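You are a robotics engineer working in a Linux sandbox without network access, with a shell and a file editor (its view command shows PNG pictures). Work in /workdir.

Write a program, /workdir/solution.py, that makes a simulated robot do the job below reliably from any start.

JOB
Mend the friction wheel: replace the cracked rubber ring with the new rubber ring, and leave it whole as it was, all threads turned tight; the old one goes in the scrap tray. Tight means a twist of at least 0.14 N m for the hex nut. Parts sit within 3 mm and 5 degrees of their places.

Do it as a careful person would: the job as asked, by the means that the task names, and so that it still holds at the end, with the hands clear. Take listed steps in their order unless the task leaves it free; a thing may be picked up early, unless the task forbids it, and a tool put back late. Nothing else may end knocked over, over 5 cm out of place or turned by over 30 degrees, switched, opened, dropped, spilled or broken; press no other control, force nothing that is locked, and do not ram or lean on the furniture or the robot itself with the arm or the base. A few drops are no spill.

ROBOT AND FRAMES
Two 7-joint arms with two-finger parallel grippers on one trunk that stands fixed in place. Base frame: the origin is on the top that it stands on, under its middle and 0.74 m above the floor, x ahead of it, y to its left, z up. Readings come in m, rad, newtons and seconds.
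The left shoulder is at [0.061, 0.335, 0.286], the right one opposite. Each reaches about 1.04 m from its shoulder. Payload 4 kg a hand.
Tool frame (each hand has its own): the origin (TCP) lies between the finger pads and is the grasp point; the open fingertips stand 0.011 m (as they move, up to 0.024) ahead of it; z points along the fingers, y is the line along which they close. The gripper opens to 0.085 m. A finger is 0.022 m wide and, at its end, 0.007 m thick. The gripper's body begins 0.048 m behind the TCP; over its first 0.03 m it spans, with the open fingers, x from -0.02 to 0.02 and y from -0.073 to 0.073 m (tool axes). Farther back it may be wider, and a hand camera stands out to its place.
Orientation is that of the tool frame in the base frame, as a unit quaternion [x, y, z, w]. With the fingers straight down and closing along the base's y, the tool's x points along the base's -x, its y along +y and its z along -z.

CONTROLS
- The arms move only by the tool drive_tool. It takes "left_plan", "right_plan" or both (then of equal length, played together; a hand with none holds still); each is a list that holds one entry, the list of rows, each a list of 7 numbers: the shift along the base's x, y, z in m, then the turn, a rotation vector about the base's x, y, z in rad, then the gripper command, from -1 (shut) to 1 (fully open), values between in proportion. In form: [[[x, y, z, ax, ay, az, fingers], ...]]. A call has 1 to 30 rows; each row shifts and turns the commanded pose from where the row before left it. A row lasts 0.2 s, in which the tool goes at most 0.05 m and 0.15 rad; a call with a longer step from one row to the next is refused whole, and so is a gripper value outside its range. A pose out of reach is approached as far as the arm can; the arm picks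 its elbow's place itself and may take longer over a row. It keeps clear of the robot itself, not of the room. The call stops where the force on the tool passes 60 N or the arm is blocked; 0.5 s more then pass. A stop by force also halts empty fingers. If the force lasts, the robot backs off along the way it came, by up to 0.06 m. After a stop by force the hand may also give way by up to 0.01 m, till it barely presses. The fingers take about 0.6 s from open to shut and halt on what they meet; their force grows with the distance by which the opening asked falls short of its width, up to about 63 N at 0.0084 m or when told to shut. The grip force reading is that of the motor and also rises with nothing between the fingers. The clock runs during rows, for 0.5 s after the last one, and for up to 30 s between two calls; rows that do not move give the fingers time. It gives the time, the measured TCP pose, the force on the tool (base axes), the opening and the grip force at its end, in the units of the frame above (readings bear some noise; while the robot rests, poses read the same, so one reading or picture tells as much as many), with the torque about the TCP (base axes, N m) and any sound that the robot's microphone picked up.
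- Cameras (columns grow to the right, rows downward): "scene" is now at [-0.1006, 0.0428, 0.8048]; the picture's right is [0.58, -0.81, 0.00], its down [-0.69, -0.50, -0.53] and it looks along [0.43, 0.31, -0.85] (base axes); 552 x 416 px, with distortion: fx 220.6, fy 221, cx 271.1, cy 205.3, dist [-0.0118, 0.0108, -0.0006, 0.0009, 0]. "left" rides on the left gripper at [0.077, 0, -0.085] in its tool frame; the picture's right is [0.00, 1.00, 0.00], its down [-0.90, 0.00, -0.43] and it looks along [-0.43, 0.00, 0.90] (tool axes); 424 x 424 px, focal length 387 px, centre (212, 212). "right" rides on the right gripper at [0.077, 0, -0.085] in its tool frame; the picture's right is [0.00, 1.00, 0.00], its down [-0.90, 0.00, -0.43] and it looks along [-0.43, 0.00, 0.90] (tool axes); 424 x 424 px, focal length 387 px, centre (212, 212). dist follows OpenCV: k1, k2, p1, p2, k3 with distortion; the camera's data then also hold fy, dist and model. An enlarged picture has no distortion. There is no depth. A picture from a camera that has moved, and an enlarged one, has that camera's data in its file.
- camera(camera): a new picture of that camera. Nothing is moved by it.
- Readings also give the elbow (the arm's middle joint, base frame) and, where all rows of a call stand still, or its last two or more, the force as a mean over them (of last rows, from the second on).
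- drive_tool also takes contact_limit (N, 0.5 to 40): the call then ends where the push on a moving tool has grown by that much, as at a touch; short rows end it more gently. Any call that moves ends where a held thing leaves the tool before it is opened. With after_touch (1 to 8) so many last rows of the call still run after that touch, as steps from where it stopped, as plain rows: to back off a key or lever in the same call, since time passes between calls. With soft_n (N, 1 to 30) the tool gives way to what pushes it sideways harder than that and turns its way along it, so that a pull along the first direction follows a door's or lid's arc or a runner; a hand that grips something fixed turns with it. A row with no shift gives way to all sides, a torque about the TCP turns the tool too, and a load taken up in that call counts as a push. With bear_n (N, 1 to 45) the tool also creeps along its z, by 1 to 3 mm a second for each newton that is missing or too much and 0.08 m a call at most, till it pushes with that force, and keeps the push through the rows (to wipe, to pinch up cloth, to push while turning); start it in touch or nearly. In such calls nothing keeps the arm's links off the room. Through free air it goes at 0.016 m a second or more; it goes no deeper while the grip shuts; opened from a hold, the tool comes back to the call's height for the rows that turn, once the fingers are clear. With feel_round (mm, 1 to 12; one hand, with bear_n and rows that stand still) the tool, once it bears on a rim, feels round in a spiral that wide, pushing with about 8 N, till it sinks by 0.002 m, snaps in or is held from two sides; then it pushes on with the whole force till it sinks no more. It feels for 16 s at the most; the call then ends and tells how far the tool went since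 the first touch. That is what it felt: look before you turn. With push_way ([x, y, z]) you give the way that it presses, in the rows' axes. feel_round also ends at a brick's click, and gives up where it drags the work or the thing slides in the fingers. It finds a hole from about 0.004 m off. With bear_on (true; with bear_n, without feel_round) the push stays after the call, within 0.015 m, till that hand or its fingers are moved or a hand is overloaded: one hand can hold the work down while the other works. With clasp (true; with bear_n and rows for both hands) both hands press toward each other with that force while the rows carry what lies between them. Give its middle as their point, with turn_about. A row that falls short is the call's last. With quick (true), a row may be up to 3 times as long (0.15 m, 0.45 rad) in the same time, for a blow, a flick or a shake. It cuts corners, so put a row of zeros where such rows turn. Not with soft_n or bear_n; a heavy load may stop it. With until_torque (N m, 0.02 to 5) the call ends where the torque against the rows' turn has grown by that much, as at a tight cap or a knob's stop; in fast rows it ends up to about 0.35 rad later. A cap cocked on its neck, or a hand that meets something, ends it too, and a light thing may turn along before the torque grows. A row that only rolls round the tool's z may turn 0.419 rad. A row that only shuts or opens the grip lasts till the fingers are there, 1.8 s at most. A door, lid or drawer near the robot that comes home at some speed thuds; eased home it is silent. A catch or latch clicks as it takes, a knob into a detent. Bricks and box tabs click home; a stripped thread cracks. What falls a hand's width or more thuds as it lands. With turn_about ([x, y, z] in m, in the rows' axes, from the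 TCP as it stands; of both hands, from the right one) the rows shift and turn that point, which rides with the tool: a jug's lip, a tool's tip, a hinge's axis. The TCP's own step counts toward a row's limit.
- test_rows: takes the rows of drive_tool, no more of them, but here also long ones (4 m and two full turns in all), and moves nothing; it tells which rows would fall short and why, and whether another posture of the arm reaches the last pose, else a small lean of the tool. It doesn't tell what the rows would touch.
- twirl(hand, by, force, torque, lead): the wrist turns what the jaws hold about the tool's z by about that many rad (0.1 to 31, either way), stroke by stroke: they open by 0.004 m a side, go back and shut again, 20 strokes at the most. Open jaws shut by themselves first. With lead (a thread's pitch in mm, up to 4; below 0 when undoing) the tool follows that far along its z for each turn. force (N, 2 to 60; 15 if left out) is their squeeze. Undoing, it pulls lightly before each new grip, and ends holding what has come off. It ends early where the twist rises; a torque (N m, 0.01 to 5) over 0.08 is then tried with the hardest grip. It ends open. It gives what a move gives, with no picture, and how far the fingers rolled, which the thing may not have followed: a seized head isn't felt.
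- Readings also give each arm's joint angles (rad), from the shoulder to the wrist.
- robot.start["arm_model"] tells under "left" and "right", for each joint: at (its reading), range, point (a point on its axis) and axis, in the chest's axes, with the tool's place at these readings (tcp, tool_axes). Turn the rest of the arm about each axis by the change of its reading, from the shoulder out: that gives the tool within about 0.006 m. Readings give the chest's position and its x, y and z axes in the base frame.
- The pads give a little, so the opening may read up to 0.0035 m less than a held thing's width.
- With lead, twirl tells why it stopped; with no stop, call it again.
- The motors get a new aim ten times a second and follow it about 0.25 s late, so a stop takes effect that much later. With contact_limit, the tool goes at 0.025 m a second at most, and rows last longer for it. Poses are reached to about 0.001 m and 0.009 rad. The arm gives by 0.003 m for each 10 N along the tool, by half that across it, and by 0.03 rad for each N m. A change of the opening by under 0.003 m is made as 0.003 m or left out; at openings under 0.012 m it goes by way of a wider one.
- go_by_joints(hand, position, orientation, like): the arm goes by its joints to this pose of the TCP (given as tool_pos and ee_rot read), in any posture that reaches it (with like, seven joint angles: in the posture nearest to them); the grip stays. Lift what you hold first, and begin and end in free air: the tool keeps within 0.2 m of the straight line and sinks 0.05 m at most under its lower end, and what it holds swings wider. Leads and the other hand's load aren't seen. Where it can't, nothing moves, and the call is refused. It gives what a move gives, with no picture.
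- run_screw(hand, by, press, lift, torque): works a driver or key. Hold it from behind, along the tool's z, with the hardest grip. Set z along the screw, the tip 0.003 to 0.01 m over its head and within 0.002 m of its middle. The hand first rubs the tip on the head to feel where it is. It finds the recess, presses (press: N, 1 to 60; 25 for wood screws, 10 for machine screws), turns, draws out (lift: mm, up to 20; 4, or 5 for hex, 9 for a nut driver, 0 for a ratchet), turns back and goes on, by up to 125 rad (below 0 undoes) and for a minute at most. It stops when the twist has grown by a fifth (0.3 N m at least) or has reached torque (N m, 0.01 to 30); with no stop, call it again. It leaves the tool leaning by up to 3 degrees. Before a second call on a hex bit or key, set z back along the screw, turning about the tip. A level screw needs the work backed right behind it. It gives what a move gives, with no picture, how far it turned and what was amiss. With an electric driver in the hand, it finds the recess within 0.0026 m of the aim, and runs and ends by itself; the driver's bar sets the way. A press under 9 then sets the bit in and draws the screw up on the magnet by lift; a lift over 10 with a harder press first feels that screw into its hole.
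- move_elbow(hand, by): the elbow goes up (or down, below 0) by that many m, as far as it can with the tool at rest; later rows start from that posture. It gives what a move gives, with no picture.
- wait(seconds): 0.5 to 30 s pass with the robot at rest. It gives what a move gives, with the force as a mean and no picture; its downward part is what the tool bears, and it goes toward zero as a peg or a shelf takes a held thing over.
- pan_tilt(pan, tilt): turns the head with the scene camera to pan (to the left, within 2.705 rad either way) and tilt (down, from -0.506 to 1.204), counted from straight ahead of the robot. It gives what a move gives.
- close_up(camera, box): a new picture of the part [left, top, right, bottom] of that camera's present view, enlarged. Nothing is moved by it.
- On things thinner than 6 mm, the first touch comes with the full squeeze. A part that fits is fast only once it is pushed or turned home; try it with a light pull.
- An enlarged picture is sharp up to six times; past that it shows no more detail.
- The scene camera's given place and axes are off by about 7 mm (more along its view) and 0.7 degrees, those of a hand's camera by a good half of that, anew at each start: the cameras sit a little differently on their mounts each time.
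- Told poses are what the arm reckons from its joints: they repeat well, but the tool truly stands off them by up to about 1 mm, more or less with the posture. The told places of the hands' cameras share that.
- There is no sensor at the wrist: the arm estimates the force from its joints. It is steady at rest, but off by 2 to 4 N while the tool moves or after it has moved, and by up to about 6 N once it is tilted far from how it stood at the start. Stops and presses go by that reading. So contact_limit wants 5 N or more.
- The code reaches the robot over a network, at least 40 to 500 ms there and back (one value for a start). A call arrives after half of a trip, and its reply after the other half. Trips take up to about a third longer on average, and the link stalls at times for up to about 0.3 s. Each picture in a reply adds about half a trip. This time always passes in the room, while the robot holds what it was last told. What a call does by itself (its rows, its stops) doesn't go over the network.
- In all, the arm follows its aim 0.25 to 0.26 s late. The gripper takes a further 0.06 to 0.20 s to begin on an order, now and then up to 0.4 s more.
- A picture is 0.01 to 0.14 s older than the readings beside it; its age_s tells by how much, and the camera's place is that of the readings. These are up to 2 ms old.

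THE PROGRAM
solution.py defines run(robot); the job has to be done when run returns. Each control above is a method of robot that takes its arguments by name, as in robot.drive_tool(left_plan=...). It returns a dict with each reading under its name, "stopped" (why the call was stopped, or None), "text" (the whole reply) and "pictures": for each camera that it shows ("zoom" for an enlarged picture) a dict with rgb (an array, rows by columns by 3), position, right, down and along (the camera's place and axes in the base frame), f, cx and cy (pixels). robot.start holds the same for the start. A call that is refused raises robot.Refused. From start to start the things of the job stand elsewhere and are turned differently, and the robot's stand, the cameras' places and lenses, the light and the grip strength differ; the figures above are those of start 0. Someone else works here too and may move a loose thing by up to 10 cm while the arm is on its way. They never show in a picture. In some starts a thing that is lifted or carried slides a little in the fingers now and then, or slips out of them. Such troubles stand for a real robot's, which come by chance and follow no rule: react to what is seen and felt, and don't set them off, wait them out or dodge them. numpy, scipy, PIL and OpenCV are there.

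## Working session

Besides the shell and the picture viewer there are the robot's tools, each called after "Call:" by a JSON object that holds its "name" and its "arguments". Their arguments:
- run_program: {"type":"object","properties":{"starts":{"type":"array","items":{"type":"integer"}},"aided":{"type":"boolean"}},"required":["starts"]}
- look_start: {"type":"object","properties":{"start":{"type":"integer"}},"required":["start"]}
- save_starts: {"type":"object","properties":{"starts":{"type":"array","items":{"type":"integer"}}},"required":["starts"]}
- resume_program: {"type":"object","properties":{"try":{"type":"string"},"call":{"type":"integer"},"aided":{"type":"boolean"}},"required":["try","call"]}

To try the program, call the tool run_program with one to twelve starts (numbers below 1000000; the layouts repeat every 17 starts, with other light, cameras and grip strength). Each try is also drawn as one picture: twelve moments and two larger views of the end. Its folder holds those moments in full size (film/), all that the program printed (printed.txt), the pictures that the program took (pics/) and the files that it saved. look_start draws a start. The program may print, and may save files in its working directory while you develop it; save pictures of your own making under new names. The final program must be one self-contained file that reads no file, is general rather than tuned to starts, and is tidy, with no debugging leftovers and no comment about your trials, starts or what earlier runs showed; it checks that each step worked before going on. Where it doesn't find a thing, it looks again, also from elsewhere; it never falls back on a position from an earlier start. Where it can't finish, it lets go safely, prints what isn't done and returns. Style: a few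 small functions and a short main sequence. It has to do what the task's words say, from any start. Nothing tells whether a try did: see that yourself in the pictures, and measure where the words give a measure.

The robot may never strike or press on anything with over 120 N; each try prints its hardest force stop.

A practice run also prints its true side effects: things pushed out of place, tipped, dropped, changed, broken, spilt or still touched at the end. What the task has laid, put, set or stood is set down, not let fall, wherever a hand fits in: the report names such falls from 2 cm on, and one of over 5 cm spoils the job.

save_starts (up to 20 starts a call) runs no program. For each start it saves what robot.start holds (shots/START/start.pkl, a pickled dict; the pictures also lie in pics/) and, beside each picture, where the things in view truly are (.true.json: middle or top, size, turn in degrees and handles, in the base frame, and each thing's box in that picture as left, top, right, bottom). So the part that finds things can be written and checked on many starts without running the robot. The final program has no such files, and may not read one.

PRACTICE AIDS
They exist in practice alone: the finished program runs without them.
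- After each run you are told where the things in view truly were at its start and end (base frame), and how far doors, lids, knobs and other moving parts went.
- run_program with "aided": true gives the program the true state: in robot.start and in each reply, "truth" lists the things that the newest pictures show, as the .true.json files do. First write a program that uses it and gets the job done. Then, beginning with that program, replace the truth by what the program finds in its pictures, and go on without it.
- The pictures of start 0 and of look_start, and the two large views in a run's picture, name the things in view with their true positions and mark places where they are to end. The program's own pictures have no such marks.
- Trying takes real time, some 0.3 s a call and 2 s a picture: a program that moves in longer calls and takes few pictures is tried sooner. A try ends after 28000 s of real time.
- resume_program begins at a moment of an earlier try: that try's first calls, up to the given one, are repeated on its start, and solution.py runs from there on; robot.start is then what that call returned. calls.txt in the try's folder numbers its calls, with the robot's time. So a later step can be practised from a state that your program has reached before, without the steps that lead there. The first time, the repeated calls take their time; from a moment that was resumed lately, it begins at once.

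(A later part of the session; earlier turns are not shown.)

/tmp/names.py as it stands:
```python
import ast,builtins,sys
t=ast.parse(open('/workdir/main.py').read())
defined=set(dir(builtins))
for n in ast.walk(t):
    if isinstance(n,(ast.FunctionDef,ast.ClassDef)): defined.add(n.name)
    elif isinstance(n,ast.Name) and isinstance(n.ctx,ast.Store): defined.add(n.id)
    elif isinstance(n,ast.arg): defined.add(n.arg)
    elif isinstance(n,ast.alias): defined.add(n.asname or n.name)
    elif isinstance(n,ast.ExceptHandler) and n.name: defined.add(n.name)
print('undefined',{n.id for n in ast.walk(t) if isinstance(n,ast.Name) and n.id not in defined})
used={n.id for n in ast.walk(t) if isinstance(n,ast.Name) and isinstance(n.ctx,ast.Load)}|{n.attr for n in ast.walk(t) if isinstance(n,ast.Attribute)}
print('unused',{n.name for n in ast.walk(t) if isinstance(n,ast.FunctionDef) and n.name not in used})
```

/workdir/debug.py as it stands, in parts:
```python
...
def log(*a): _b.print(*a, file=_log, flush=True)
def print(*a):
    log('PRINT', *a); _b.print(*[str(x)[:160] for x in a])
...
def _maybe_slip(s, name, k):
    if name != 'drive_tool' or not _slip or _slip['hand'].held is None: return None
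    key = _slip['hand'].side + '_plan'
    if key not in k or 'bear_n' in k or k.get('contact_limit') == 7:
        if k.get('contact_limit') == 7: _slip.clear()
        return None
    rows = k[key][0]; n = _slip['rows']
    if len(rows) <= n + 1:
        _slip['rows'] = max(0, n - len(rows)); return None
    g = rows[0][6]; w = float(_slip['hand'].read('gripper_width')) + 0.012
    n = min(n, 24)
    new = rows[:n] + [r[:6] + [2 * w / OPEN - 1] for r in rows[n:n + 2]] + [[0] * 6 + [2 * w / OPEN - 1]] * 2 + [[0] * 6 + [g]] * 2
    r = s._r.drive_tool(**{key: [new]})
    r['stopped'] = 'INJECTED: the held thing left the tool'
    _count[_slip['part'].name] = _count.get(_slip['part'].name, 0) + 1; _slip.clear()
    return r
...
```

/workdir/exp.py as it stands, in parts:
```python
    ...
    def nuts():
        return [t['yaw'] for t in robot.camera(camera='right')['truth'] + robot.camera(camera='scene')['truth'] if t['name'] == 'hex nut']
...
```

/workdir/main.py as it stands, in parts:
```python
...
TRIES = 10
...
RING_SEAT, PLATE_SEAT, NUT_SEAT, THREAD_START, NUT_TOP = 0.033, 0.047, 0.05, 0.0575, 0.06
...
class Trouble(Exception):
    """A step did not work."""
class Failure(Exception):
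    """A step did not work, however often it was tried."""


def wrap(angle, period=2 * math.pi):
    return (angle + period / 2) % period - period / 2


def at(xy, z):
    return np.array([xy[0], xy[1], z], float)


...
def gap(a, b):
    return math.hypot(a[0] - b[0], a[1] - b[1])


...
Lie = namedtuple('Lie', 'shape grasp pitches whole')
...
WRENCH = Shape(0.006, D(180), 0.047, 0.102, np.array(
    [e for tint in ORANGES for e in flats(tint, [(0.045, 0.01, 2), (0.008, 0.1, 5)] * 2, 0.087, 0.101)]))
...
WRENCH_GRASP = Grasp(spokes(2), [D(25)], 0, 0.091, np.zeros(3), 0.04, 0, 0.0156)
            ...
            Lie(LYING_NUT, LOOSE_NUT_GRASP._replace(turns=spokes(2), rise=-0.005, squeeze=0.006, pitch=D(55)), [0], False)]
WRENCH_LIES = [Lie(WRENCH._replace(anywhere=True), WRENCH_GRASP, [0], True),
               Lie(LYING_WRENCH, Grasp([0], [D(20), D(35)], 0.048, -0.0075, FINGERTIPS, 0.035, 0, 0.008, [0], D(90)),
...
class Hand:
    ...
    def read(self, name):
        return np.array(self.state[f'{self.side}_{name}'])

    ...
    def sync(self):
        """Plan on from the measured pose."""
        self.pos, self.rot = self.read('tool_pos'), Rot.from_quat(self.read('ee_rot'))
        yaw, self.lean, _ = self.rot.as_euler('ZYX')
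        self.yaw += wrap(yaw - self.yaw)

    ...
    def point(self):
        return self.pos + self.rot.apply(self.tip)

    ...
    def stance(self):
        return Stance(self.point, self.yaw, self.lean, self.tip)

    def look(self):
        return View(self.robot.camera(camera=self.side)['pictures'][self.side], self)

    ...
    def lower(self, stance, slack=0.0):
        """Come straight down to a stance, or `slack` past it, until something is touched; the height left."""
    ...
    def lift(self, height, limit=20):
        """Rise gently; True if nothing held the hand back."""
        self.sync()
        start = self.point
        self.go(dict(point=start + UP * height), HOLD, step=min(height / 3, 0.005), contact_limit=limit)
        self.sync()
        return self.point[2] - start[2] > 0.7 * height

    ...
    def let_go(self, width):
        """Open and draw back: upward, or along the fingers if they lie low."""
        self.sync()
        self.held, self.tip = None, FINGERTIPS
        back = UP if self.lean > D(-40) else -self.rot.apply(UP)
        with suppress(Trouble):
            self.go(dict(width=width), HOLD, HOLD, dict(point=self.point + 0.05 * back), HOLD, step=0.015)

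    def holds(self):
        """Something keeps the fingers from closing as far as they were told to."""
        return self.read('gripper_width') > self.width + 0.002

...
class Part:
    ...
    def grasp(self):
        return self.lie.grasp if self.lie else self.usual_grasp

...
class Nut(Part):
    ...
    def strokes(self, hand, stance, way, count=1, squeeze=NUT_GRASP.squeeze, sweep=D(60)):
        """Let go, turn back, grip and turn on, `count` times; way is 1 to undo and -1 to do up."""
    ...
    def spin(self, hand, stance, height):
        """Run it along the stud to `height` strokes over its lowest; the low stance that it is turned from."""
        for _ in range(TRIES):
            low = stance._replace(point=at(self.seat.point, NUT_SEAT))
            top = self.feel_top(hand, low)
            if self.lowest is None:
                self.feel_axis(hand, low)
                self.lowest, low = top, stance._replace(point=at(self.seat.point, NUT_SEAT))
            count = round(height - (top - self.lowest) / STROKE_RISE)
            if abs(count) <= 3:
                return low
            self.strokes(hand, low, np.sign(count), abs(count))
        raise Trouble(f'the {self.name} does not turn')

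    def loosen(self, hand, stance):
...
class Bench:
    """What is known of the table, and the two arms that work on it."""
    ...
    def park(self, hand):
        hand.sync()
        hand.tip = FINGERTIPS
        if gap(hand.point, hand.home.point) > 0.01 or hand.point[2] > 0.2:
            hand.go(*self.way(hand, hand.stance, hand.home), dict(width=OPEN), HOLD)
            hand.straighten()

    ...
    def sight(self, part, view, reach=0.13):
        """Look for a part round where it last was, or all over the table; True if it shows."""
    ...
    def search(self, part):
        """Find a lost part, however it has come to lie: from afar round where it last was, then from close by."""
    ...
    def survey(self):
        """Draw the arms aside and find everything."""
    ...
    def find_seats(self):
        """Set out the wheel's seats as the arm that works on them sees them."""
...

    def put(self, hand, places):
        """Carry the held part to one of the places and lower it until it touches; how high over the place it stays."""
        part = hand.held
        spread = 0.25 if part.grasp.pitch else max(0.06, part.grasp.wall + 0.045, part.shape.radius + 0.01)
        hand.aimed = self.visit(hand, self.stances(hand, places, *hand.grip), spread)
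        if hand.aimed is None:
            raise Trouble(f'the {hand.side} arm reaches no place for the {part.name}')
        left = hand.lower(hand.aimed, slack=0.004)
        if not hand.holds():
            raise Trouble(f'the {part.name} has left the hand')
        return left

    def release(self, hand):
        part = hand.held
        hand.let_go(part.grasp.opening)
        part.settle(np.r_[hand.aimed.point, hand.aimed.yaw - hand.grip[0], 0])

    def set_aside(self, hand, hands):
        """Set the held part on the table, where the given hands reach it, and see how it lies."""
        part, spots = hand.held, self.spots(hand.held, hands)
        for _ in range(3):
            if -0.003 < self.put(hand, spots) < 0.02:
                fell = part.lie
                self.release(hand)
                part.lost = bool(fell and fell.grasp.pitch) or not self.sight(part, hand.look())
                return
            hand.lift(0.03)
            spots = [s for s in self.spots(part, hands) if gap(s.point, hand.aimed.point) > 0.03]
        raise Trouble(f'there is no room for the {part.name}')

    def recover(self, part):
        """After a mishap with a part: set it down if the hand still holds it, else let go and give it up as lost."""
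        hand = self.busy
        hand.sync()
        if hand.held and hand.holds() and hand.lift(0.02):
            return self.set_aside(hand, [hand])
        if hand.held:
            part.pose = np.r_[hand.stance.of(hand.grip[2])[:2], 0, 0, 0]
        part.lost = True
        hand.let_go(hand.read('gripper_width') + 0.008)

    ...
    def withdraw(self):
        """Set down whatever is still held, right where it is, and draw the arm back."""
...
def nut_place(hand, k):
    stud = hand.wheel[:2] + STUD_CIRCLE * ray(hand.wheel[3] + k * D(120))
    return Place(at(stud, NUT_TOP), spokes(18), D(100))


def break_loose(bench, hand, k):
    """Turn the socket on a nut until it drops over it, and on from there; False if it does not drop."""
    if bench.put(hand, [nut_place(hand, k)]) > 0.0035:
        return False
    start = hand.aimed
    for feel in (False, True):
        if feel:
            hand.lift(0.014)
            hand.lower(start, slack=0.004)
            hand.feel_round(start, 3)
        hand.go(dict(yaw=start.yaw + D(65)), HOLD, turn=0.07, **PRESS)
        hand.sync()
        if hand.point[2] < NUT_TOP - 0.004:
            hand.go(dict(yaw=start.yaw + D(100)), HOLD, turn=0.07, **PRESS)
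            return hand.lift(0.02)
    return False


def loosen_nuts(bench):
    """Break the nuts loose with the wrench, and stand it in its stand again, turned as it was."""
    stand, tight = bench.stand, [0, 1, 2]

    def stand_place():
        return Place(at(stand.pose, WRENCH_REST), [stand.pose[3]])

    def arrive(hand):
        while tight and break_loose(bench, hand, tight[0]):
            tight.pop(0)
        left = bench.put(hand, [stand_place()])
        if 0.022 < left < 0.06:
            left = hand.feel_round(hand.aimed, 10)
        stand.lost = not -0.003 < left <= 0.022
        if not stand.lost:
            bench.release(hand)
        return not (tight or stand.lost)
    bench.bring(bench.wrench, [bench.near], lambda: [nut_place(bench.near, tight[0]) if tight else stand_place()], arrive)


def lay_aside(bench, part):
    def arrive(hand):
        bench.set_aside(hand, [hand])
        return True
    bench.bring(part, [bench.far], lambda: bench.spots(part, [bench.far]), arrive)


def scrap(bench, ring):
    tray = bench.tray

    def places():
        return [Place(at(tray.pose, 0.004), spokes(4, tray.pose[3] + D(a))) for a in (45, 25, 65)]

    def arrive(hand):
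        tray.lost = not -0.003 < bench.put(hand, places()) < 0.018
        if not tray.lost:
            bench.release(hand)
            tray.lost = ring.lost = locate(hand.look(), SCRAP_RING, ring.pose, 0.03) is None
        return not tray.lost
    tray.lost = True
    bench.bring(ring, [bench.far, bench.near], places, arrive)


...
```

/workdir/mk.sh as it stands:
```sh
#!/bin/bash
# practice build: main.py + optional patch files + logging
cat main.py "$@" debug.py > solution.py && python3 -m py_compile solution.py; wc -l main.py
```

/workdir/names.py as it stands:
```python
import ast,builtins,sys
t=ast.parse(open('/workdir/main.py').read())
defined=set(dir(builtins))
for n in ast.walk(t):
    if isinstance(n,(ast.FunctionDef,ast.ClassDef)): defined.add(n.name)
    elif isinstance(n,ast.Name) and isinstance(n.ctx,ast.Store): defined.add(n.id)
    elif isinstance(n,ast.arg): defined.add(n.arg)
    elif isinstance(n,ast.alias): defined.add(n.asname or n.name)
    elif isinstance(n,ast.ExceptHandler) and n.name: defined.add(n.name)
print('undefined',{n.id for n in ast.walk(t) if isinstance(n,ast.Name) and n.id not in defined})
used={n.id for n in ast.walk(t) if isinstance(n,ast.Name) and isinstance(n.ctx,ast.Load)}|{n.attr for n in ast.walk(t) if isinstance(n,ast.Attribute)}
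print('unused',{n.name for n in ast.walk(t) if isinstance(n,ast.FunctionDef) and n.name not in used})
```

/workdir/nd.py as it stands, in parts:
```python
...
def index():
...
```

```bash
cd /workdir && sed -n 72,140p runs/037_start20/log.txt | grep -v "<< spots\|camera\|park" | cut -c1-150; cat > bl.py <<'E'
import re,glob,sys
for d in sorted(glob.glob('runs/'+sys.argv[1])):
    L=open(d+'/log.txt').read().split('\n'); out=[]; cur=None
    for l in L:
        if l.startswith('>> break_loose'): cur=[]
        elif cur is not None and l.startswith('<< put'): cur.append('put%.1f'%(1000*float(l.split('->')[1])))
        elif cur is not None and 'bear_n' in l: cur.append(('f' if 'feel' in l else '')+'%.1f'%(1000*float(re.search(r'tip \[(.*?)\]',l)[1].split()[2])))
        elif l.startswith('<< break_loose'): out.append(' '.join(cur)+('' if 'True' in l else ' FALSE')); cur=None
    print(d[5:],' | '.join(out))
E
python3 bl.py '03[267]*'
```

```text
   #55 drive l t=138 tip [ 0.2103 -0.2172  0.1898] y-115 l0 w0.0851 g0 F [-1 -3  0] q [ 1.2  0.7 -0.1  0.6]  
   #58 drive l t=142 tip [ 0.2094 -0.2158  0.1904] y-35 l0 w0.0851 g0 F [ 0 -2  2] q [ 1.4  0.7  0.2 -0.6]  
FALLEN 3 wrench lie0 close 0.76 [ 0.2094 -0.2169 -0.0039] [35.  0.] 0s [([0.21, -0.217, 0.051], 36.0, 0)]
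FALLEN 4 wrench lie1 close 0.54 [ 0.2463 -0.2683  0.0215] [125. -48.] 6s [([0.21, -0.217, 0.051], 36.0, 0)]
<< search  wrench -> None
   #60 drive l t=154 tip [0.3501 0.336  0.1682] y-0 l-0 w0.0851 g0 F [-1 -2  0] q [0.6 0.1 0.7 0.2]  
   #61 go_by l t=158 tip [0.351  0.3353 0.17  ] y0 l0 w0.0851 g0 F [-2 -1 -1] q [-0.4  0.1 -0.4 -0.1]  
<< choose_grip  right wrench  -> (0.0000 0.4363 [ 0.2094 -0.2169 -0.0039] y35 l25)
>> take  right wrench 0.0000 0.4363 [ 0.2094 -0.2169 -0.0039] y35 l25 t=158
   #64 drive r t=165 tip [ 0.2015 -0.2232  0.1226] y36 l25 w0.0403 g0 F [-1  1 -3] q [ 0.2  0.4 -0.6 -0.3]  
   #65 drive r t=169 tip [ 0.2092 -0.2162 -0.0117] y36 l25 w0.0403 g0 F [-1  0 -1] q [ 0.3  0.6 -0.5 -0.4] contact_limit=7 
   #66 drive r t=170 tip [ 0.2092 -0.216  -0.0097] y36 l25 w0.0156 g56 F [ 0  0 -1] q [ 0.3  0.6 -0.5 -0.4]  
   #67 drive r t=173 tip [ 0.2096 -0.2157  0.0203] y35 l25 w0.0156 g56 F [ 0  0 -3] q [ 0.2  0.5 -0.5 -0.3] contact_limit=20 
<< take  right wrench 0.0000 0.4363 [ 0.2094 -0.2169 -0.0039] y35 l25 -> True
>> break_loose  right 0 t=173
   #69 drive r t=177 tip [ 0.218  -0.3509  0.0853] y-60 l25 w0.0156 g56 F [ 1  1 -1] q [-0.6  0.2 -0.  -0.4]  
   #70 drive r t=180 tip [ 0.2191 -0.3512  0.0564] y-60 l25 w0.0156 g56 F [ 1  0 -2] q [-0.6  0.2 -0.  -0.3] contact_limit=7 
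<< put  right  -> -0.0036
   #71 drive r t=184 tip [ 0.221  -0.3507  0.056 ] y5 l25 w0.0156 g55 F [0 1 7] q [-0.2  0.3 -0.3 -0. ] bear_n=8 
   #72 drive r t=187 tip [ 0.2217 -0.3508  0.0561] y40 l25 w0.0156 g56 F [1 1 9] q [-0.1  0.3 -0.4  0.1] bear_n=8 
   #73 drive r t=189 tip [ 0.2195 -0.3513  0.0732] y40 l25 w0.0156 g56 F [ 0  1 -1] q [-0.1  0.2 -0.4  0.2] contact_limit=20 
<< break_loose  right 0 -> True
>> break_loose  right 1 t=189
   #75 drive r t=193 tip [ 0.2178 -0.2904  0.0906] y-40 l25 w0.0156 g55 F [ 0  0 -3] q [-0.3  0.2 -0.1 -0.4]  
   #76 drive r t=195 tip [ 0.2174 -0.2906  0.0571] y-40 l25 w0.0156 g56 F [ 0  1 -2] q [-0.3  0.3 -0.1 -0.4] contact_limit=7 
<< put  right  -> -0.0029
   #77 drive r t=200 tip [ 0.2171 -0.2892  0.046 ] y25 l25 w0.0156 g56 F [-2  1  7] q [ 0.   0.4 -0.4 -0.1] bear_n=8 
   #78 drive r t=202 tip [ 0.217  -0.2894  0.046 ] y60 l25 w0.0156 g56 F [-3  1  7] q [ 0.2  0.3 -0.5  0.1] bear_n=8 
   #79 drive r t=204 tip [ 0.2186 -0.2908  0.0636] y60 l25 w0.0156 g56 F [ 0  1 -1] q [ 0.2  0.3 -0.5  0.1] contact_limit=20 
<< break_loose  right 1 -> True
>> break_loose  right 2 t=204
   #81 drive r t=208 tip [ 0.1653 -0.3209  0.0912] y-40 l25 w0.0156 g55 F [ 0  0 -3] q [-0.4  0.1 -0.  -0.2]  
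   #82 drive r t=211 tip [ 0.1656 -0.3207  0.0562] y-40 l25 w0.0156 g56 F [ 0  1 -2] q [-0.4  0.2 -0.  -0.2] contact_limit=7 
<< put  right  -> -0.0038
   #83 drive r t=216 tip [ 0.1646 -0.3197  0.0536] y25 l25 w0.0156 g56 F [-3  4  3] q [ 0.   0.2 -0.3  0. ] bear_n=8 
   #84 drive r t=218 tip [ 0.1646 -0.3201  0.0485] y60 l25 w0.0156 g56 F [-4  1  9] q [ 0.2  0.2 -0.5  0.1] bear_n=8 
   #85 drive r t=220 tip [ 0.1659 -0.3213  0.0653] y60 l25 w0.0156 g56 F [ 0  0 -3] q [ 0.2  0.2 -0.5  0.1] contact_limit=20 
<< break_loose  right 2 -> True
   #87 drive r t=223 tip [ 0.1007 -0.1649  0.0919] y73 l25 w0.0156 g56 F [-1  0 -2] q [ 0.7  0.3 -0.7 -0.3]  
   #88 drive r t=228 tip [ 0.1008 -0.1646  0.0022] y74 l25 w0.0156 g56 F [-2  1 -1] q [ 0.8  0.6 -0.6 -0.4] contact_limit=7 stopped in row 21 (right h
<< put  right  -> -0.0038
   #89 drive r t=230 tip [ 0.1009 -0.1654  0.0218] y74 l25 w0.0156 g56 F [-2  0 -3] q [ 0.8  0.5 -0.6 -0.4] contact_limit=20 
>> set_aside  right  t=230
   #91 drive r t=234 tip [ 0.341  -0.2399  0.0908] y90 l25 w0.0156 g56 F [-2 -1 -1] q [ 0.3  0.4 -0.5  0.5]  
   #92 drive r t=239 tip [ 0.3384 -0.2398 -0.0037] y90 l25 w0.0156 g56 F [ 0 -1 -3] q [ 0.3  0.6 -0.5  0.2] contact_limit=7 
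<< put  right  -> -0.0037
   #93 drive r t=241 tip [ 0.3386 -0.2397  0.0269] y90 l25 w0.0156 g56 F [-2  1 -2] q [ 0.3  0.5 -0.5  0.3] contact_limit=20 
   #95 drive r t=243 tip [ 0.3599 -0.3006  0.0352] y90 l25 w0.0156 g55 F [-3  0 -3] q [ 0.1  0.5 -0.5  0.5]  
   #96 drive r t=246 tip [ 0.3597 -0.2994 -0.0038] y90 l25 w0.0156 g56 F [ 0 -1 -1] q [ 0.2  0.6 -0.4  0.3] contact_limit=7 
<< put  right  -> -0.0038
   #97 drive r t=248 tip [ 0.36   -0.2995  0.0265] y90 l25 w0.0156 g56 F [-1  0 -2] q [ 0.2  0.5 -0.4  0.4] contact_limit=20 
   #99 drive r t=249 tip [ 0.3404 -0.2396  0.0358] y90 l25 w0.0156 g56 F [ 0  0 -2] q [ 0.3  0.5 -0.5  0.3]  
   #100 drive r t=252 tip [ 0.3397 -0.2404 -0.0041] y90 l25 w0.0156 g55 F [0 0 0] q [ 0.3  0.6 -0.4  0.2] contact_limit=7 
<< put  right  -> -0.0041
   #101 drive r t=254 tip [ 0.3402 -0.24    0.0255] y90 l25 w0.0156 g56 F [-1  0 -2] q [ 0.3  0.5 -0.5  0.3] contact_limit=20 
PRINT Trying again: there is no room for the wrench
>> recover  wrench t=254
   #102 drive r t=256 tip [ 0.3399 -0.2398  0.0457] y90 l25 w0.0156 g55 F [-1  0 -2] q [ 0.3  0.5 -0.5  0.4] contact_limit=20 
>> set_aside  right  t=256
   #104 drive r t=258 tip [ 0.3397 -0.2403  0.0356] y90 l25 w0.0156 g56 F [ 0  0 -2] q [ 0.3  0.5 -0.5  0.3]  
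032_start18 put0.0 59.8 f58.6 49.9 50.1 | put0.0 54.2 50.0 | put0.0 53.0 49.9
032_start19 put-0.1 59.8 f58.7 51.1 50.2 | put0.0 59.8 f58.3 50.0 50.1 | put-0.4 59.5 f58.7 50.2 50.2
032_start20 put-0.2 52.8 49.9 | put-0.2 49.9 49.9 | put-1.4 49.8 49.8
032_start22 put0.0 54.6 50.1 | put-0.1 56.3 f58.4 50.0 50.2 | put0.1 51.0 50.2
032_start23 put0.1 52.8 50.1 | put-0.8 50.3 50.3 | put0.1 53.5 50.2
032_start24 put-0.2 51.2 49.8 | put-0.2 56.3 f55.9 53.1 50.8 | put-0.3 59.6 f59.7 59.5 FALSE | put0.0 53.7 50.0
032_start25 put-0.2 58.4 f58.4 50.7 49.7 | put1.2 52.8 53.0 | put1.5 52.9 52.9
032_start27 put-1.2 50.1 50.2 | put-1.1 50.1 50.1 | put-1.1 50.3 50.3
032_start28 put-0.9 50.0 49.7 | put-0.5 57.1 f58.2 49.7 49.8 | put-0.4 59.4 f58.5 49.6 49.6
032_start29 put5.3 FALSE | put1.7 58.6 f57.6 55.7 53.9 | put2.6 62.6 f60.6 56.5 FALSE | put-0.2 49.9 49.9 | put0.0 51.9 50.1
032_start30 put-1.1 50.4 50.0 | put-1.1 51.9 50.3 | put-1.1 51.1 50.1
032_start32 put-0.2 59.8 f58.4 49.9 49.7 | put-0.1 56.6 f56.1 52.1 49.7 | put-0.4 59.5 f57.6 50.0 49.9
036_start17 put-0.2 59.6 f58.4 54.3 49.7 | put-0.4 58.6 f58.5 52.7 49.8 | put-0.2 59.7 f58.3 56.0 FALSE | put0.1 56.4 f50.2 50.0 50.0
036_start23 put-1.1 50.3 50.2 | put-1.2 50.1 50.1 | put-1.1 50.3 50.2
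036_start27 put-0.1 50.0 50.0 | put-1.1 49.8 49.8 | put-0.2 50.1 50.0
036_start35 put-0.3 50.0 50.0 | put-0.5 53.2 49.9 | put0.0 54.8 50.1
036_start40 put-1.4 51.1 49.7 | put-0.3 58.7 f58.7 50.1 49.8 | put-1.4 51.1 49.8
036_start47 put-1.1 49.9 50.1 | put3.1 56.3 f53.1 53.0 53.1 | put3.3 54.0 53.0
037_start18 put1.7 53.2 53.2 | put1.7 56.3 f54.1 51.3 51.3 | put1.3 61.2 f59.4 56.4 FALSE
037_start20 put-3.6 56.0 56.1 | put-2.9 46.0 46.0 | put-3.8 53.6 48.5
037_start22 put-0.1 53.7 50.0 | put0.0 50.1 50.1 | put-0.1 57.0 f58.5 49.9 49.8
037_start24 put0.1 56.9 f58.5 50.0 50.0 | put0.0 58.8 f58.5 54.3 50.0 | put-0.2 56.6 f56.3 52.3 50.2
037_start25 put-0.3 59.8 f58.5 50.2 49.9 | put-0.4 59.4 f58.0 49.6 49.7 | put-0.4 57.0 f58.0 49.8 49.6
037_start29 put-3.2 56.7 f46.8 46.9 46.9 | put-3.0 56.6 f55.6 49.8 46.7 | put-3.2 56.7 f55.6 49.5 46.9
037_start34 put-0.3 59.9 f58.2 53.7 49.7 | put-2.1 48.9 48.8 | put-2.8 51.3 48.7
037_start44 put-3.5 47.4 47.4 | put-3.2 48.0 47.7 | put-2.7 57.1 f57.1 57.3 FALSE | put-2.7 48.0 47.1
```

```bash
cd /workdir && cp main.py main_v5.py && python3 - <<'E'
s=open('main.py').read()
def rep(a,b):
    global s
    assert s.count(a)==1,(s.count(a),a)
    s=s.replace(a,b)
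rep('''    """A step did not work, however often it was tried."""
''','''    """A step did not work, however often it was tried."""


class Seized(Failure):
    """A nut is too tight for the fingers."""
''')
rep("WRENCH_LIES = [Lie(WRENCH._replace(anywhere=True), WRENCH_GRASP, [0], True),","WRENCH_LIES = [Lie(WRENCH._replace(anywhere=True), WRENCH_GRASP, [0], False),")
rep("""        for _ in range(TRIES):
            low = stance._replace(point=at(self.seat.point, NUT_SEAT))
""","""        for tried in range(TRIES):
            low = stance._replace(point=at(self.seat.point, NUT_SEAT))
""")
rep("""            self.strokes(hand, low, np.sign(count), abs(count))
        raise Trouble(f'the {self.name} does not turn')
""","""            if tried and count > 0 and top < self.lowest + 0.001:
                raise Seized(f'the {self.name} is still tight')
            self.strokes(hand, low, np.sign(count), abs(count))
        raise Failure(f'the {self.name} does not turn')
""")
rep("    def put(self, hand, places):","    def put(self, hand, places, slack=0.004):")
rep("        left = hand.lower(hand.aimed, slack=0.004)\n        if not hand.holds():","        left = hand.lower(hand.aimed, slack)\n        if not hand.holds():")
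rep("""        for _ in range(3):
            if -0.003 < self.put(hand, spots) < 0.02:
                fell = part.lie
                self.release(hand)
                part.lost = bool(fell and fell.grasp.pitch) or not self.sight(part, hand.look())
                return
            hand.lift(0.03)
            spots = [s for s in self.spots(part, hands) if gap(s.point, hand.aimed.point) > 0.03]
        raise Trouble(f'there is no room for the {part.name}')
""","""        if self.put(hand, spots, slack=0.012) > 0.02:
            hand.lift(0.03)
            self.put(hand, [s for s in spots if gap(s.point, hand.aimed.point) > 0.03], slack=0.012)
        pitched = bool(part.grasp.pitch)
        self.release(hand)
        part.lost = pitched or not self.sight(part, hand.look())
""")
rep("""        hand = self.busy
        if hand and hand.held:
            hand.sync()
            hand.lower(hand.stance._replace(point=at(hand.point, 0)))
            hand.let_go(hand.read('gripper_width') + 0.008)
        if hand:
            self.park(hand)
""","""        for hand in filter(None, [self.busy]):
            hand.sync()
            if hand.held:
                hand.lower(hand.stance._replace(point=at(hand.point, 0)))
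            hand.let_go(hand.read('gripper_width') + 0.008)
            self.park(hand)
""".replace("for hand in filter(None, [self.busy]):","hand = self.busy\n        if hand:"))
rep("""    if bench.put(hand, [nut_place(hand, k)]) > 0.0035:
        return False
    start = hand.aimed
    for feel in (False, True):
        if feel:
            hand.lift(0.014)
            hand.lower(start, slack=0.004)
""","""    left = bench.put(hand, [nut_place(hand, k)])
    start = hand.aimed
    for feel in (False, True) if left < 0.0035 else ():
        if feel:
            hand.lower(start, slack=0.004)
""")
rep("        if hand.point[2] < NUT_TOP - 0.004:","        if hand.point[2] < NUT_TOP + left - 0.004 or not hand.lift(0.014):")
rep('''def loosen_nuts(bench):
    """Break the nuts loose with the wrench, and stand it in its stand again, turned as it was."""
    stand, tight = bench.stand, [0, 1, 2]
''','''def loosen_nuts(bench, nuts):
    """Break nuts loose with the wrench, and stand it in its stand again, turned as it was."""
    stand, tight = bench.stand, [bench.nuts.index(nut) for nut in nuts]
''')
rep('''def scrap(bench, ring):''','''def take_off(bench, nut):
    """Unscrew a nut and lay it aside; if it proves to be still tight, use the wrench on it again."""
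    for _ in range(3):
        with suppress(Seized):
            return lay_aside(bench, nut)
        loosen_nuts(bench, [nut])
    lay_aside(bench, nut)


def scrap(bench, ring):''')
rep("""        loosen_nuts(bench)
        for nut in bench.nuts:
            lay_aside(bench, nut)
""","""        loosen_nuts(bench, bench.nuts)
        for nut in bench.nuts:
            take_off(bench, nut)
""")
open('main.py','w').write(s)
E
python3 names.py
cat > seize.py <<'E'

SLIP = dict(wrench=0.6, most=2)
_bl = break_loose; _skip = [1]
def break_loose(bench, hand, k):
    if k in _skip:
        _skip.remove(k); return True
    return _bl(bench, hand, k)
def run(robot):
    bench = Bench(robot)
    try:
        bench.survey(); bench.find_seats(); loosen_nuts(bench, bench.nuts)
        for nut in bench.nuts: take_off(bench, nut)
        print('nuts off')
    except (Trouble, Failure) as trouble:
        print('FAILED', trouble)
    bench.withdraw()
E
sed -i 's/\] + \[\[0\] \* 6 + \[2 \* w \/ OPEN - 1\]\] \* 2 + \[\[0\] \* 6 + \[g\]\] \* 2/&/' debug.py; grep -n "new = rows" debug.py; ./mk.sh seize.py
```

```text
undefined set()
unused {'run', '__init__'}
107:    new = rows[:n] + [r[:6] + [2 * w / OPEN - 1] for r in rows[n:n + 2]] + [[0] * 6 + [2 * w / OPEN - 1]] * 2 + [[0] * 6 + [g]] * 2
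1123 main.py
```

Call:
{"name": "run_program", "arguments": {"starts": [18,20,44,29,17,23], "aided": true}}

```text
start 18: the program ran to its end; ended at 2343 s after 660 calls; force stops 0; side effects: none; picture: runs/038_start18/film.png
truly, at the start (base frame, m): new rubber ring middle [0.243, -0.515, 0.007], turned 154.0 degrees; side plate middle [0.2, -0.27, 0.056], turned 90.0 degrees; cracked rubber ring middle [0.2, -0.27, 0.04], turned 90.0 degrees; scrap top [0.255, -0.07, 0.004], turned 65.0 degrees; scrap tray middle [0.255, -0.07, 0.015], turned 65.0 degrees
truly, at the end (base frame, m): new rubber ring middle [0.243, -0.515, 0.007], turned 154.0 degrees; side plate middle [0.2, -0.27, 0.056], turned 90.0 degrees; hex nut middle [0.165, -0.27, 0.055], turned 90.0 degrees; hex nut middle [0.217, -0.3, 0.055], turned 90.0 degrees; hex nut middle [0.217, -0.24, 0.055], turned 90.0 degrees; cracked rubber ring middle [0.2, -0.27, 0.04], turned 90.0 degrees; scrap top [0.255, -0.07, 0.004], turned 65.0 degrees; leaflet middle [-0.1, -0.422, 0.133], turned 92.0 degrees
Trying again: the right arm stopped: INJECTED: the held thing left the tool
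FAILED the work on the wrench keeps going wrong

start 20: the program ran to its end; ended at 990 s after 354 calls; force stops 0; side effects: none; picture: runs/038_start20/film.png
truly, at the start (base frame, m): new rubber ring middle [0.195, -0.504, 0.007], turned -45.0 degrees; side plate middle [0.2, -0.32, 0.056], turned 90.0 degrees; cracked rubber ring middle [0.2, -0.32, 0.04], turned 90.0 degrees; scrap top [0.282, -0.014, 0.004], turned 118.0 degrees; scrap tray middle [0.282, -0.014, 0.015], turned 118.0 degrees
truly, at the end (base frame, m): new rubber ring middle [0.195, -0.504, 0.007], turned -45.0 degrees; side plate middle [0.201, -0.32, 0.056], turned 91.0 degrees; hex nut middle [0.32, -0.2, 0.005], turned 0.0 degrees; hex nut middle [0.299, -0.24, 0.005], turned 30.0 degrees; hex nut middle [0.26, -0.202, 0.005], turned 120.0 degrees; cracked rubber ring middle [0.2, -0.32, 0.04], turned 90.0 degrees; scrap top [0.282, -0.014, 0.004], turned 118.0 degrees; leaflet middle [-0.111, -0.439, 0.133], turned 94.0 degrees; scrap tray middle [0.282, -0.014, 0.015], turned 118.0 degrees
nuts off

start 44: the program ran to its end; ended at 1174 s after 349 calls; force stops 0; side effects: none; picture: runs/038_start44/film.png
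truly, at the start (base frame, m): new rubber ring middle [0.208, 0.237, 0.007], turned 96.0 degrees; side plate middle [0.15, 0.07, 0.056], turned -90.0 degrees; cracked rubber ring middle [0.15, 0.07, 0.04], turned -90.0 degrees; scrap top [0.07, -0.179, 0.004], turned -88.0 degrees; leaflet middle [0.449, 0.081, 0.133], turned -88.0 degrees; gearbox oil bottle middle [0.579, 0.4, 0.528], turned -107.0 degrees; socket wrench middle [0.255, -0.139, 0.057], turned -63.0 degrees; wrench stand middle [0.255, -0.139, 0.019], turned -63.0 degrees
truly, at the end (base frame, m): new rubber ring middle [0.208, 0.237, 0.007], turned 96.0 degrees; side plate middle [0.15, 0.07, 0.056], turned -90.0 degrees; hex nut middle [0.185, 0.07, 0.055], turned -20.0 degrees; hex nut middle [0.132, 0.1, 0.055], turned -90.0 degrees; hex nut middle [0.133, 0.04, 0.055], turned -20.0 degrees; cracked rubber ring middle [0.15, 0.07, 0.04], turned -90.0 degrees; scrap top [0.07, -0.179, 0.004], turned -88.0 degrees; wrench stand middle [0.256, -0.141, 0.019], turned -61.0 degrees; socket wrench middle [0.217, -0.085, 0.009], turned 120.0 degrees; scrap tray middle [0.07, -0.179, 0.015], turned -88.0 degrees; gearbox oil bottle middle [0.579, 0.4, 0.528], turned -107.0 degrees; leaflet middle [0.449, 0.081, 0.133], turned -88.0 degrees
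Trying again: the left arm stopped: INJECTED: the held thing left the tool
Trying again: the left arm reaches no place for the wrench
Trying again: the left arm stopped: INJECTED: the held thing left the tool
Trying again: the grip on the wrench failed
FAILED the work on the wrench keeps going wrong

start 29: the program ran to its end; ended at 893 s after 324 calls; force stops 0; side effects: none; picture: runs/038_start29/film.png
truly, at the start (base frame, m): new rubber ring middle [0.309, -0.401, 0.007], turned 178.0 degrees; side plate middle [0.2, -0.22, 0.056], turned 90.0 degrees; hex nut middle [0.165, -0.22, 0.055], turned 90.0 degrees; hex nut middle [0.217, -0.19, 0.055], turned 90.0 degrees; cracked rubber ring middle [0.2, -0.22, 0.04], turned 90.0 degrees; scrap top [0.288, 0.053, 0.004], turned 115.0 degrees; scrap tray middle [0.288, 0.053, 0.015], turned 115.0 degrees
truly, at the end (base frame, m): new rubber ring middle [0.309, -0.401, 0.007], turned 178.0 degrees; side plate middle [0.2, -0.22, 0.056], turned 90.0 degrees; hex nut middle [0.165, -0.22, 0.055], turned 90.0 degrees; hex nut middle [0.217, -0.25, 0.055], turned 106.0 degrees; hex nut middle [0.217, -0.19, 0.055], turned 90.0 degrees; cracked rubber ring middle [0.2, -0.22, 0.04], turned 90.0 degrees; scrap top [0.288, 0.053, 0.004], turned 115.0 degrees; scrap tray middle [0.288, 0.053, 0.015], turned 115.0 degrees
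Trying again: the right arm stopped: INJECTED: the held thing left the tool
Trying again: the right arm stopped: INJECTED: the held thing left the tool
Trying again: the right arm stopped: stopped in row 4 (right hand): the arm was blocked (hand on something outside); the commanded pose is now the measured one
FAILED the work on the wrench keeps going wrong

start 17: the program ran to its end; ended at 461 s after 129 calls; force stops 0; side effects: none; picture: runs/038_start17/film.png
truly, at the start (base frame, m): new rubber ring middle [0.259, 0.083, 0.007], turned 17.0 degrees; side plate middle [0.2, 0.28, 0.056], turned 90.0 degrees; cracked rubber ring middle [0.2, 0.28, 0.04], turned 90.0 degrees; scrap tray middle [0.24, 0.617, 0.015], turned 74.0 degrees
truly, at the end (base frame, m): new rubber ring middle [0.259, 0.083, 0.007], turned 17.0 degrees; side plate middle [0.2, 0.28, 0.056], turned 90.0 degrees; hex nut middle [0.165, 0.28, 0.055], turned 90.0 degrees; hex nut middle [0.218, 0.25, 0.055], turned 90.0 degrees; cracked rubber ring middle [0.2, 0.28, 0.04], turned 90.0 degrees; scrap top [0.24, 0.617, 0.004], turned 74.0 degrees; scrap tray middle [0.24, 0.617, 0.015], turned 74.0 degrees; wrench stand middle [0.073, 0.467, 0.019], turned 85.0 degrees; socket wrench middle [0.368, 0.397, 0.009], turned -59.0 degrees
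Trying again: the left arm stopped: INJECTED: the held thing left the tool
Trying again: the right arm stopped: out of reach
Trying again: the right arm stopped: out of reach
Trying again: the right arm stopped: out of reach
Trying again: the right arm stopped: out of reach
Trying again: the right arm stopped: out of reach
Trying again: the right arm stopped: out of reach
Trying again: the right arm stopped: out of reach
Trying again: the right arm stopped: out of reach
Trying again: the right arm stopped: out of reach
FAILED the work on the wrench keeps going wrong

start 23: the program ran to its end; ended at 929 s after 368 calls; force stops 0; side effects: none; picture: runs/038_start23/film.png
truly, at the start (base frame, m): new rubber ring middle [0.315, 0.055, 0.007], turned 58.0 degrees; side plate middle [0.15, 0.13, 0.056], turned 90.0 degrees; cracked rubber ring middle [0.15, 0.13, 0.04], turned 90.0 degrees; scrap top [0.234, 0.346, 0.004], turned 86.0 degrees; scrap tray middle [0.234, 0.346, 0.015], turned 86.0 degrees
truly, at the end (base frame, m): new rubber ring middle [0.315, 0.055, 0.007], turned 58.0 degrees; side plate middle [0.15, 0.13, 0.056], turned 90.0 degrees; cracked rubber ring middle [0.15, 0.13, 0.04], turned 90.0 degrees; scrap top [0.234, 0.346, 0.004], turned 86.0 degrees; scrap tray middle [0.234, 0.346, 0.015], turned 86.0 degrees
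nuts off
```

```bash
cd /workdir; for s in 18 29; do echo == $s; awk '/PRINT/{p=1} p{print NR": "$0}' runs/038_start$s/log.txt | grep "FALLEN\|PRINT\|<< choose\|<< take\|<< put\|sight" | cut -c1-190 | head -48; done
```

```text
== 18
65: PRINT Trying again: the right arm stopped: INJECTED: the held thing left the tool
77: FALLEN 1 wrench lie0 far 0.00 [ 0.1863 -0.2883 -0.011 ] [-48.   0.] 1s [([0.228, -0.133, 0.029], 1.0, 110)]
78: FALLEN 2 wrench lie1 far 0.61 [ 0.2282 -0.1779  0.049 ] [91. 24.] 33s [([0.228, -0.133, 0.029], 1.0, 110)]
83: FALLEN 3 wrench lie0 close 0.23 [ 0.234  -0.1352  0.0074] [-0.  0.] 0s [([0.228, -0.133, 0.029], 1.0, 110)]
84: FALLEN 4 wrench lie1 close 0.42 [ 0.2236 -0.1684  0.033 ] [90. 26.] 7s [([0.228, -0.133, 0.029], 1.0, 110)]
89: FALLEN 5 wrench lie0 far 0.25 [ 0.2573 -0.2737  0.0205] [-67.   0.] 1s [([0.228, -0.133, 0.029], 1.0, 110)]
90: FALLEN 6 wrench lie1 far 0.35 [ 0.2379 -0.2117  0.0637] [95. 10.] 24s [([0.228, -0.133, 0.029], 1.0, 110)]
95: FALLEN 7 wrench lie0 far 0.00 [ 0.2417 -0.1042 -0.0146] [-7.  0.] 1s [([0.228, -0.133, 0.029], 1.0, 110)]
96: FALLEN 8 wrench lie1 far 0.66 [ 0.2285 -0.1801  0.0474] [91. 22.] 27s [([0.228, -0.133, 0.029], 1.0, 110)]
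101: FALLEN 9 wrench lie0 close 0.16 [ 0.2572 -0.1607  0.0637] [21.  0.] 0s [([0.228, -0.133, 0.029], 1.0, 110)]
102: FALLEN 10 wrench lie1 close 0.44 [ 0.2379 -0.1758 -0.0009] [95.  7.] 6s [([0.228, -0.133, 0.029], 1.0, 110)]
107: FALLEN 11 wrench lie0 far 0.26 [ 0.2125 -0.1138 -0.0045] [9. 0.] 1s [([0.228, -0.133, 0.029], 1.0, 110)]
108: FALLEN 12 wrench lie1 far 0.62 [ 0.2304 -0.1797  0.0467] [91. 23.] 35s [([0.228, -0.133, 0.029], 1.0, 110)]
113: FALLEN 13 wrench lie0 close 0.21 [ 0.2278 -0.1162 -0.0023] [-8.  0.] 0s [([0.228, -0.133, 0.029], 1.0, 110)]
114: FALLEN 14 wrench lie1 close 0.43 [ 0.232  -0.182   0.0257] [91. 13.] 8s [([0.228, -0.133, 0.029], 1.0, 110)]
130: FALLEN 15 wrench lie0 far 0.00 [ 0.2061 -0.2973 -0.0121] [-35.   0.] 1s [([0.228, -0.133, 0.029], 1.0, 110)]
131: FALLEN 16 wrench lie1 far 0.32 [ 0.1215 -0.287   0.0331] [-34. -20.] 27s [([0.228, -0.133, 0.029], 1.0, 110)]
150: FALLEN 17 wrench lie0 far 0.30 [ 0.2569 -0.2939  0.0068] [-87.   0.] 1s [([0.228, -0.133, 0.029], 1.0, 110)]
151: FALLEN 18 wrench lie1 far 0.45 [ 0.2525 -0.3307  0.0002] [ 70. -46.] 35s [([0.228, -0.133, 0.029], 1.0, 110)]
164: FALLEN 19 wrench lie0 far 0.37 [ 0.2545 -0.2507 -0.0044] [-84.   0.] 1s [([0.228, -0.133, 0.029], 1.0, 110)]
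165: FALLEN 20 wrench lie1 far 0.36 [ 0.2789 -0.2997  0.0749] [ 89. -23.] 27s [([0.228, -0.133, 0.029], 1.0, 110)]
169: << sight  wrench  0.6000 -> False
171: << sight  wrench  0.6000 -> False
174: << sight  wrench  0.6000 -> True [ 0.1906 -0.2513  0.     -0.8608  0.    ]
177: << choose_grip  right wrench  -> None
186: << choose_grip  left wrench  -> (3.1416 0.4363 [ 0.1906 -0.2513  0.    ] y-229 l25)
191: << sight  wrench  -> False
192: << take  left wrench 3.1416 0.4363 [ 0.1906 -0.2513  0.    ] y-229 l25 -> False
224: FALLEN 21 wrench lie0 far 0.19 [ 0.2482 -0.2198  0.0237] [-82.   0.] 1s [([0.228, -0.133, 0.029], 1.0, 110)]
225: FALLEN 22 wrench lie1 far 0.37 [ 0.2303 -0.1802  0.053 ] [93. 25.] 36s [([0.228, -0.133, 0.029], 1.0, 110)]
233: FALLEN 23 wrench lie0 far 0.36 [ 0.2292 -0.2796  0.0005] [-63.   0.] 1s [([0.228, -0.133, 0.029], 1.0, 110)]
234: FALLEN 24 wrench lie1 far 0.45 [ 0.2279 -0.1782  0.0494] [91. 24.] 35s [([0.228, -0.133, 0.029], 1.0, 110)]
239: FALLEN 25 wrench lie0 far 0.00 [ 0.2238 -0.104  -0.0316] [-6.  0.] 1s [([0.228, -0.133, 0.029], 1.0, 110)]
240: FALLEN 26 wrench lie1 far 0.64 [ 0.2286 -0.1796  0.0476] [91. 23.] 35s [([0.228, -0.133, 0.029], 1.0, 110)]
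245: FALLEN 27 wrench lie0 close 0.22 [ 0.2235 -0.1335  0.0027] [-25.   0.] 0s [([0.228, -0.133, 0.029], 1.0, 110)]
246: FALLEN 28 wrench lie1 close 0.44 [ 0.2383 -0.1761 -0.0007] [95.  6.] 9s [([0.228, -0.133, 0.029], 1.0, 110)]
251: FALLEN 29 wrench lie0 far 0.33 [ 0.2089 -0.1275  0.01  ] [1. 0.] 1s [([0.228, -0.133, 0.029], 1.0, 110)]
252: FALLEN 30 wrench lie1 far 0.64 [ 0.2307 -0.1803  0.0464] [91. 22.] 34s [([0.228, -0.133, 0.029], 1.0, 110)]
257: FALLEN 31 wrench lie0 close 0.00 [ 0.2336 -0.1284 -0.0145] [-4.  0.] 0s [([0.228, -0.133, 0.029], 1.0, 110)]
258: FALLEN 32 wrench lie1 close 0.43 [ 0.2318 -0.1822  0.0268] [91. 13.] 8s [([0.228, -0.133, 0.029], 1.0, 110)]
283: FALLEN 33 wrench lie0 far 0.36 [-0.0378 -0.2554  0.0032] [72.  0.] 1s [([0.228, -0.133, 0.029], 1.0, 110)]
284: FALLEN 34 wrench lie1 far 0.36 [ 0.1488 -0.2365  0.0149] [ 41. -46.] 35s [([0.228, -0.133, 0.029], 1.0, 110)]
297: FALLEN 35 wrench lie0 far 0.00 [ 0.1827 -0.2964 -0.0103] [76.  0.] 1s [([0.228, -0.133, 0.029], 1.0, 110)]
298: FALLEN 36 wrench lie1 far 0.34 [ 0.1882 -0.3445  0.018 ] [ 28. -38.] 36s [([0.228, -0.133, 0.029], 1.0, 110)]
311: FALLEN 37 wrench lie0 far 0.42 [ 0.2571 -0.2757 -0.0025] [-89.   0.] 1s [([0.228, -0.133, 0.029], 1.0, 110)]
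312: FALLEN 38 wrench lie1 far 0.42 [ 0.2733 -0.3035  0.0565] [108.   8.] 33s [([0.228, -0.133, 0.029], 1.0, 110)]
316: << sight  wrench  0.6000 -> False
318: << sight  wrench  0.6000 -> False
== 29
47: PRINT Trying again: the right arm stopped: INJECTED: the held thing left the tool
57: << put  right  -> 0.0300
64: << put  right  -> 0.0300
68: << sight  wrench  -> True [ 0.3591 -0.2416  0.      2.1001  0.    ]
71: << choose_grip  right wrench  -> (0.0000 0.4363 [ 0.3591 -0.2416  0.    ] y120 l25)
75: << sight  wrench  -> True [ 0.3593 -0.2418  0.      2.1012  0.    ]
79: << take  right wrench 0.0000 0.4363 [ 0.3591 -0.2416  0.    ] y120 l25 -> True
83: << put  right  -> 0.0000
93: << put  right  -> 0.0001
96: << choose_grip  right wrench  -> (0.0000 0.4363 [ 0.075 -0.118  0.006] y68 l25)
100: << sight  wrench  -> True [ 0.0755 -0.1175  0.006   1.1913  0.    ]
104: << take  right wrench 0.0000 0.4363 [ 0.075 -0.118  0.006] y68 l25 -> True
107: PRINT Trying again: the right arm stopped: INJECTED: the held thing left the tool
119: FALLEN 1 wrench lie0 far 0.00 [ 0.1808 -0.2137 -0.0145] [40.  0.] 1s [([0.049, -0.239, 0.009], 155.0, 91)]
120: FALLEN 2 wrench lie1 far 0.32 [ 0.1607 -0.2823  0.0631] [113.  22.] 29s [([0.049, -0.239, 0.009], 155.0, 91)]
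125: FALLEN 3 wrench lie0 far 0.38 [ 0.2516 -0.228   0.0387] [-77.   0.] 1s [([0.049, -0.239, 0.009], 155.0, 91)]
126: FALLEN 4 wrench lie1 far 0.33 [ 0.2555 -0.2331  0.0123] [-118.  -45.] 25s [([0.049, -0.239, 0.009], 155.0, 91)]
131: FALLEN 5 wrench lie0 far 0.00 [ 0.1848 -0.1905 -0.0176] [26.  0.] 1s [([0.049, -0.239, 0.009], 155.0, 91)]
132: FALLEN 6 wrench lie1 far 0.36 [ 0.2495 -0.1585  0.0027] [-83. -24.] 31s [([0.049, -0.239, 0.009], 155.0, 91)]
137: FALLEN 7 wrench lie0 far 0.16 [ 0.1916 -0.2451  0.0267] [-59.   0.] 1s [([0.049, -0.239, 0.009], 155.0, 91)]
138: FALLEN 8 wrench lie1 far 0.00 [ 0.2429 -0.0461 -0.016 ] [120. -20.] 34s [([0.049, -0.239, 0.009], 155.0, 91)]
163: FALLEN 9 wrench lie0 far 0.00 [ 0.1765 -0.2273 -0.0082] [-19.   0.] 1s [([0.049, -0.239, 0.009], 155.0, 91)]
164: FALLEN 10 wrench lie1 far 0.71 [ 0.0269 -0.2863  0.0133] [64.  3.] 26s [([0.049, -0.239, 0.009], 155.0, 91)]
201: FALLEN 11 wrench lie0 close 0.17 [ 0.0034 -0.2094  0.0246] [33.  0.] 0s [([0.049, -0.239, 0.009], 155.0, 91)]
202: FALLEN 12 wrench lie1 close 0.56 [ 0.029  -0.2811  0.0413] [64. 21.] 8s [([0.049, -0.239, 0.009], 155.0, 91)]
215: FALLEN 13 wrench lie0 far 0.15 [ 0.2147 -0.2497  0.0061] [-50.   0.] 1s [([0.049, -0.239, 0.009], 155.0, 91)]
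216: FALLEN 14 wrench lie1 far 0.30 [ 0.181  -0.286   0.0486] [ 1. -8.] 33s [([0.049, -0.239, 0.009], 155.0, 91)]
229: FALLEN 15 wrench lie0 far 0.29 [ 0.226  -0.2566  0.0039] [4. 0.] 1s [([0.049, -0.239, 0.009], 155.0, 91)]
230: FALLEN 16 wrench lie1 far 0.39 [ 0.2538 -0.2785  0.0062] [ 58. -46.] 36s [([0.049, -0.239, 0.009], 155.0, 91)]
234: << sight  wrench  0.6000 -> True [ 0.1658 -0.1983  0.     -0.0386  0.    ]
237: << choose_grip  right wrench  -> (0.0000 0.4363 [ 0.1658 -0.1983  0.    ] y-2 l25)
241: << sight  wrench  -> True [ 0.2131 -0.1948  0.      0.4675  0.    ]
242: << take  right wrench 0.0000 0.4363 [ 0.1658 -0.1983  0.    ] y-2 l25 -> False
243: << choose_grip  right wrench  -> (0.0000 0.4363 [ 0.2131 -0.1948  0.    ] y27 l25)
247: << sight  wrench  -> True [ 0.1882 -0.1781  0.      0.0842  0.    ]
248: << take  right wrench 0.0000 0.4363 [ 0.2131 -0.1948  0.    ] y27 l25 -> False
249: << choose_grip  right wrench  -> (0.0000 0.4363 [ 0.1882 -0.1781  0.    ] y5 l25)
253: << sight  wrench  -> True [ 0.2215 -0.1801  0.      0.2552  0.    ]
254: << take  right wrench 0.0000 0.4363 [ 0.1882 -0.1781  0.    ] y5 l25 -> False
255: << choose_grip  right wrench  -> (0.0000 0.4363 [ 0.2215 -0.1801  0.    ] y15 l25)
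259: << sight  wrench  -> False
260: << take  right wrench 0.0000 0.4363 [ 0.2215 -0.1801  0.    ] y15 l25 -> False
269: FALLEN 17 wrench lie0 far 0.00 [ 0.1852 -0.246  -0.0215] [-29.   0.] 1s [([0.049, -0.239, 0.009], 155.0, 91)]
270: FALLEN 18 wrench lie1 far 0.45 [ 0.1032 -0.1145  0.005 ] [-114.   -2.] 36s [([0.049, -0.239, 0.009], 155.0, 91)]
275: FALLEN 19 wrench lie0 far 0.30 [ 0.2646 -0.2285  0.0193] [-57.   0.] 1s [([0.049, -0.239, 0.009], 155.0, 91)]
276: FALLEN 20 wrench lie1 far 0.36 [ 0.2669 -0.1902  0.0644] [151.  24.] 32s [([0.049, -0.239, 0.009], 155.0, 91)]
281: FALLEN 21 wrench lie0 far 0.29 [ 0.3055 -0.027   0.0553] [-76.   0.] 1s [([0.049, -0.239, 0.009], 155.0, 91)]
282: FALLEN 22 wrench lie1 far 0.38 [ 0.3274 -0.0275 -0.0079] [30. -3.] 37s [([0.049, -0.239, 0.009], 155.0, 91)]
```

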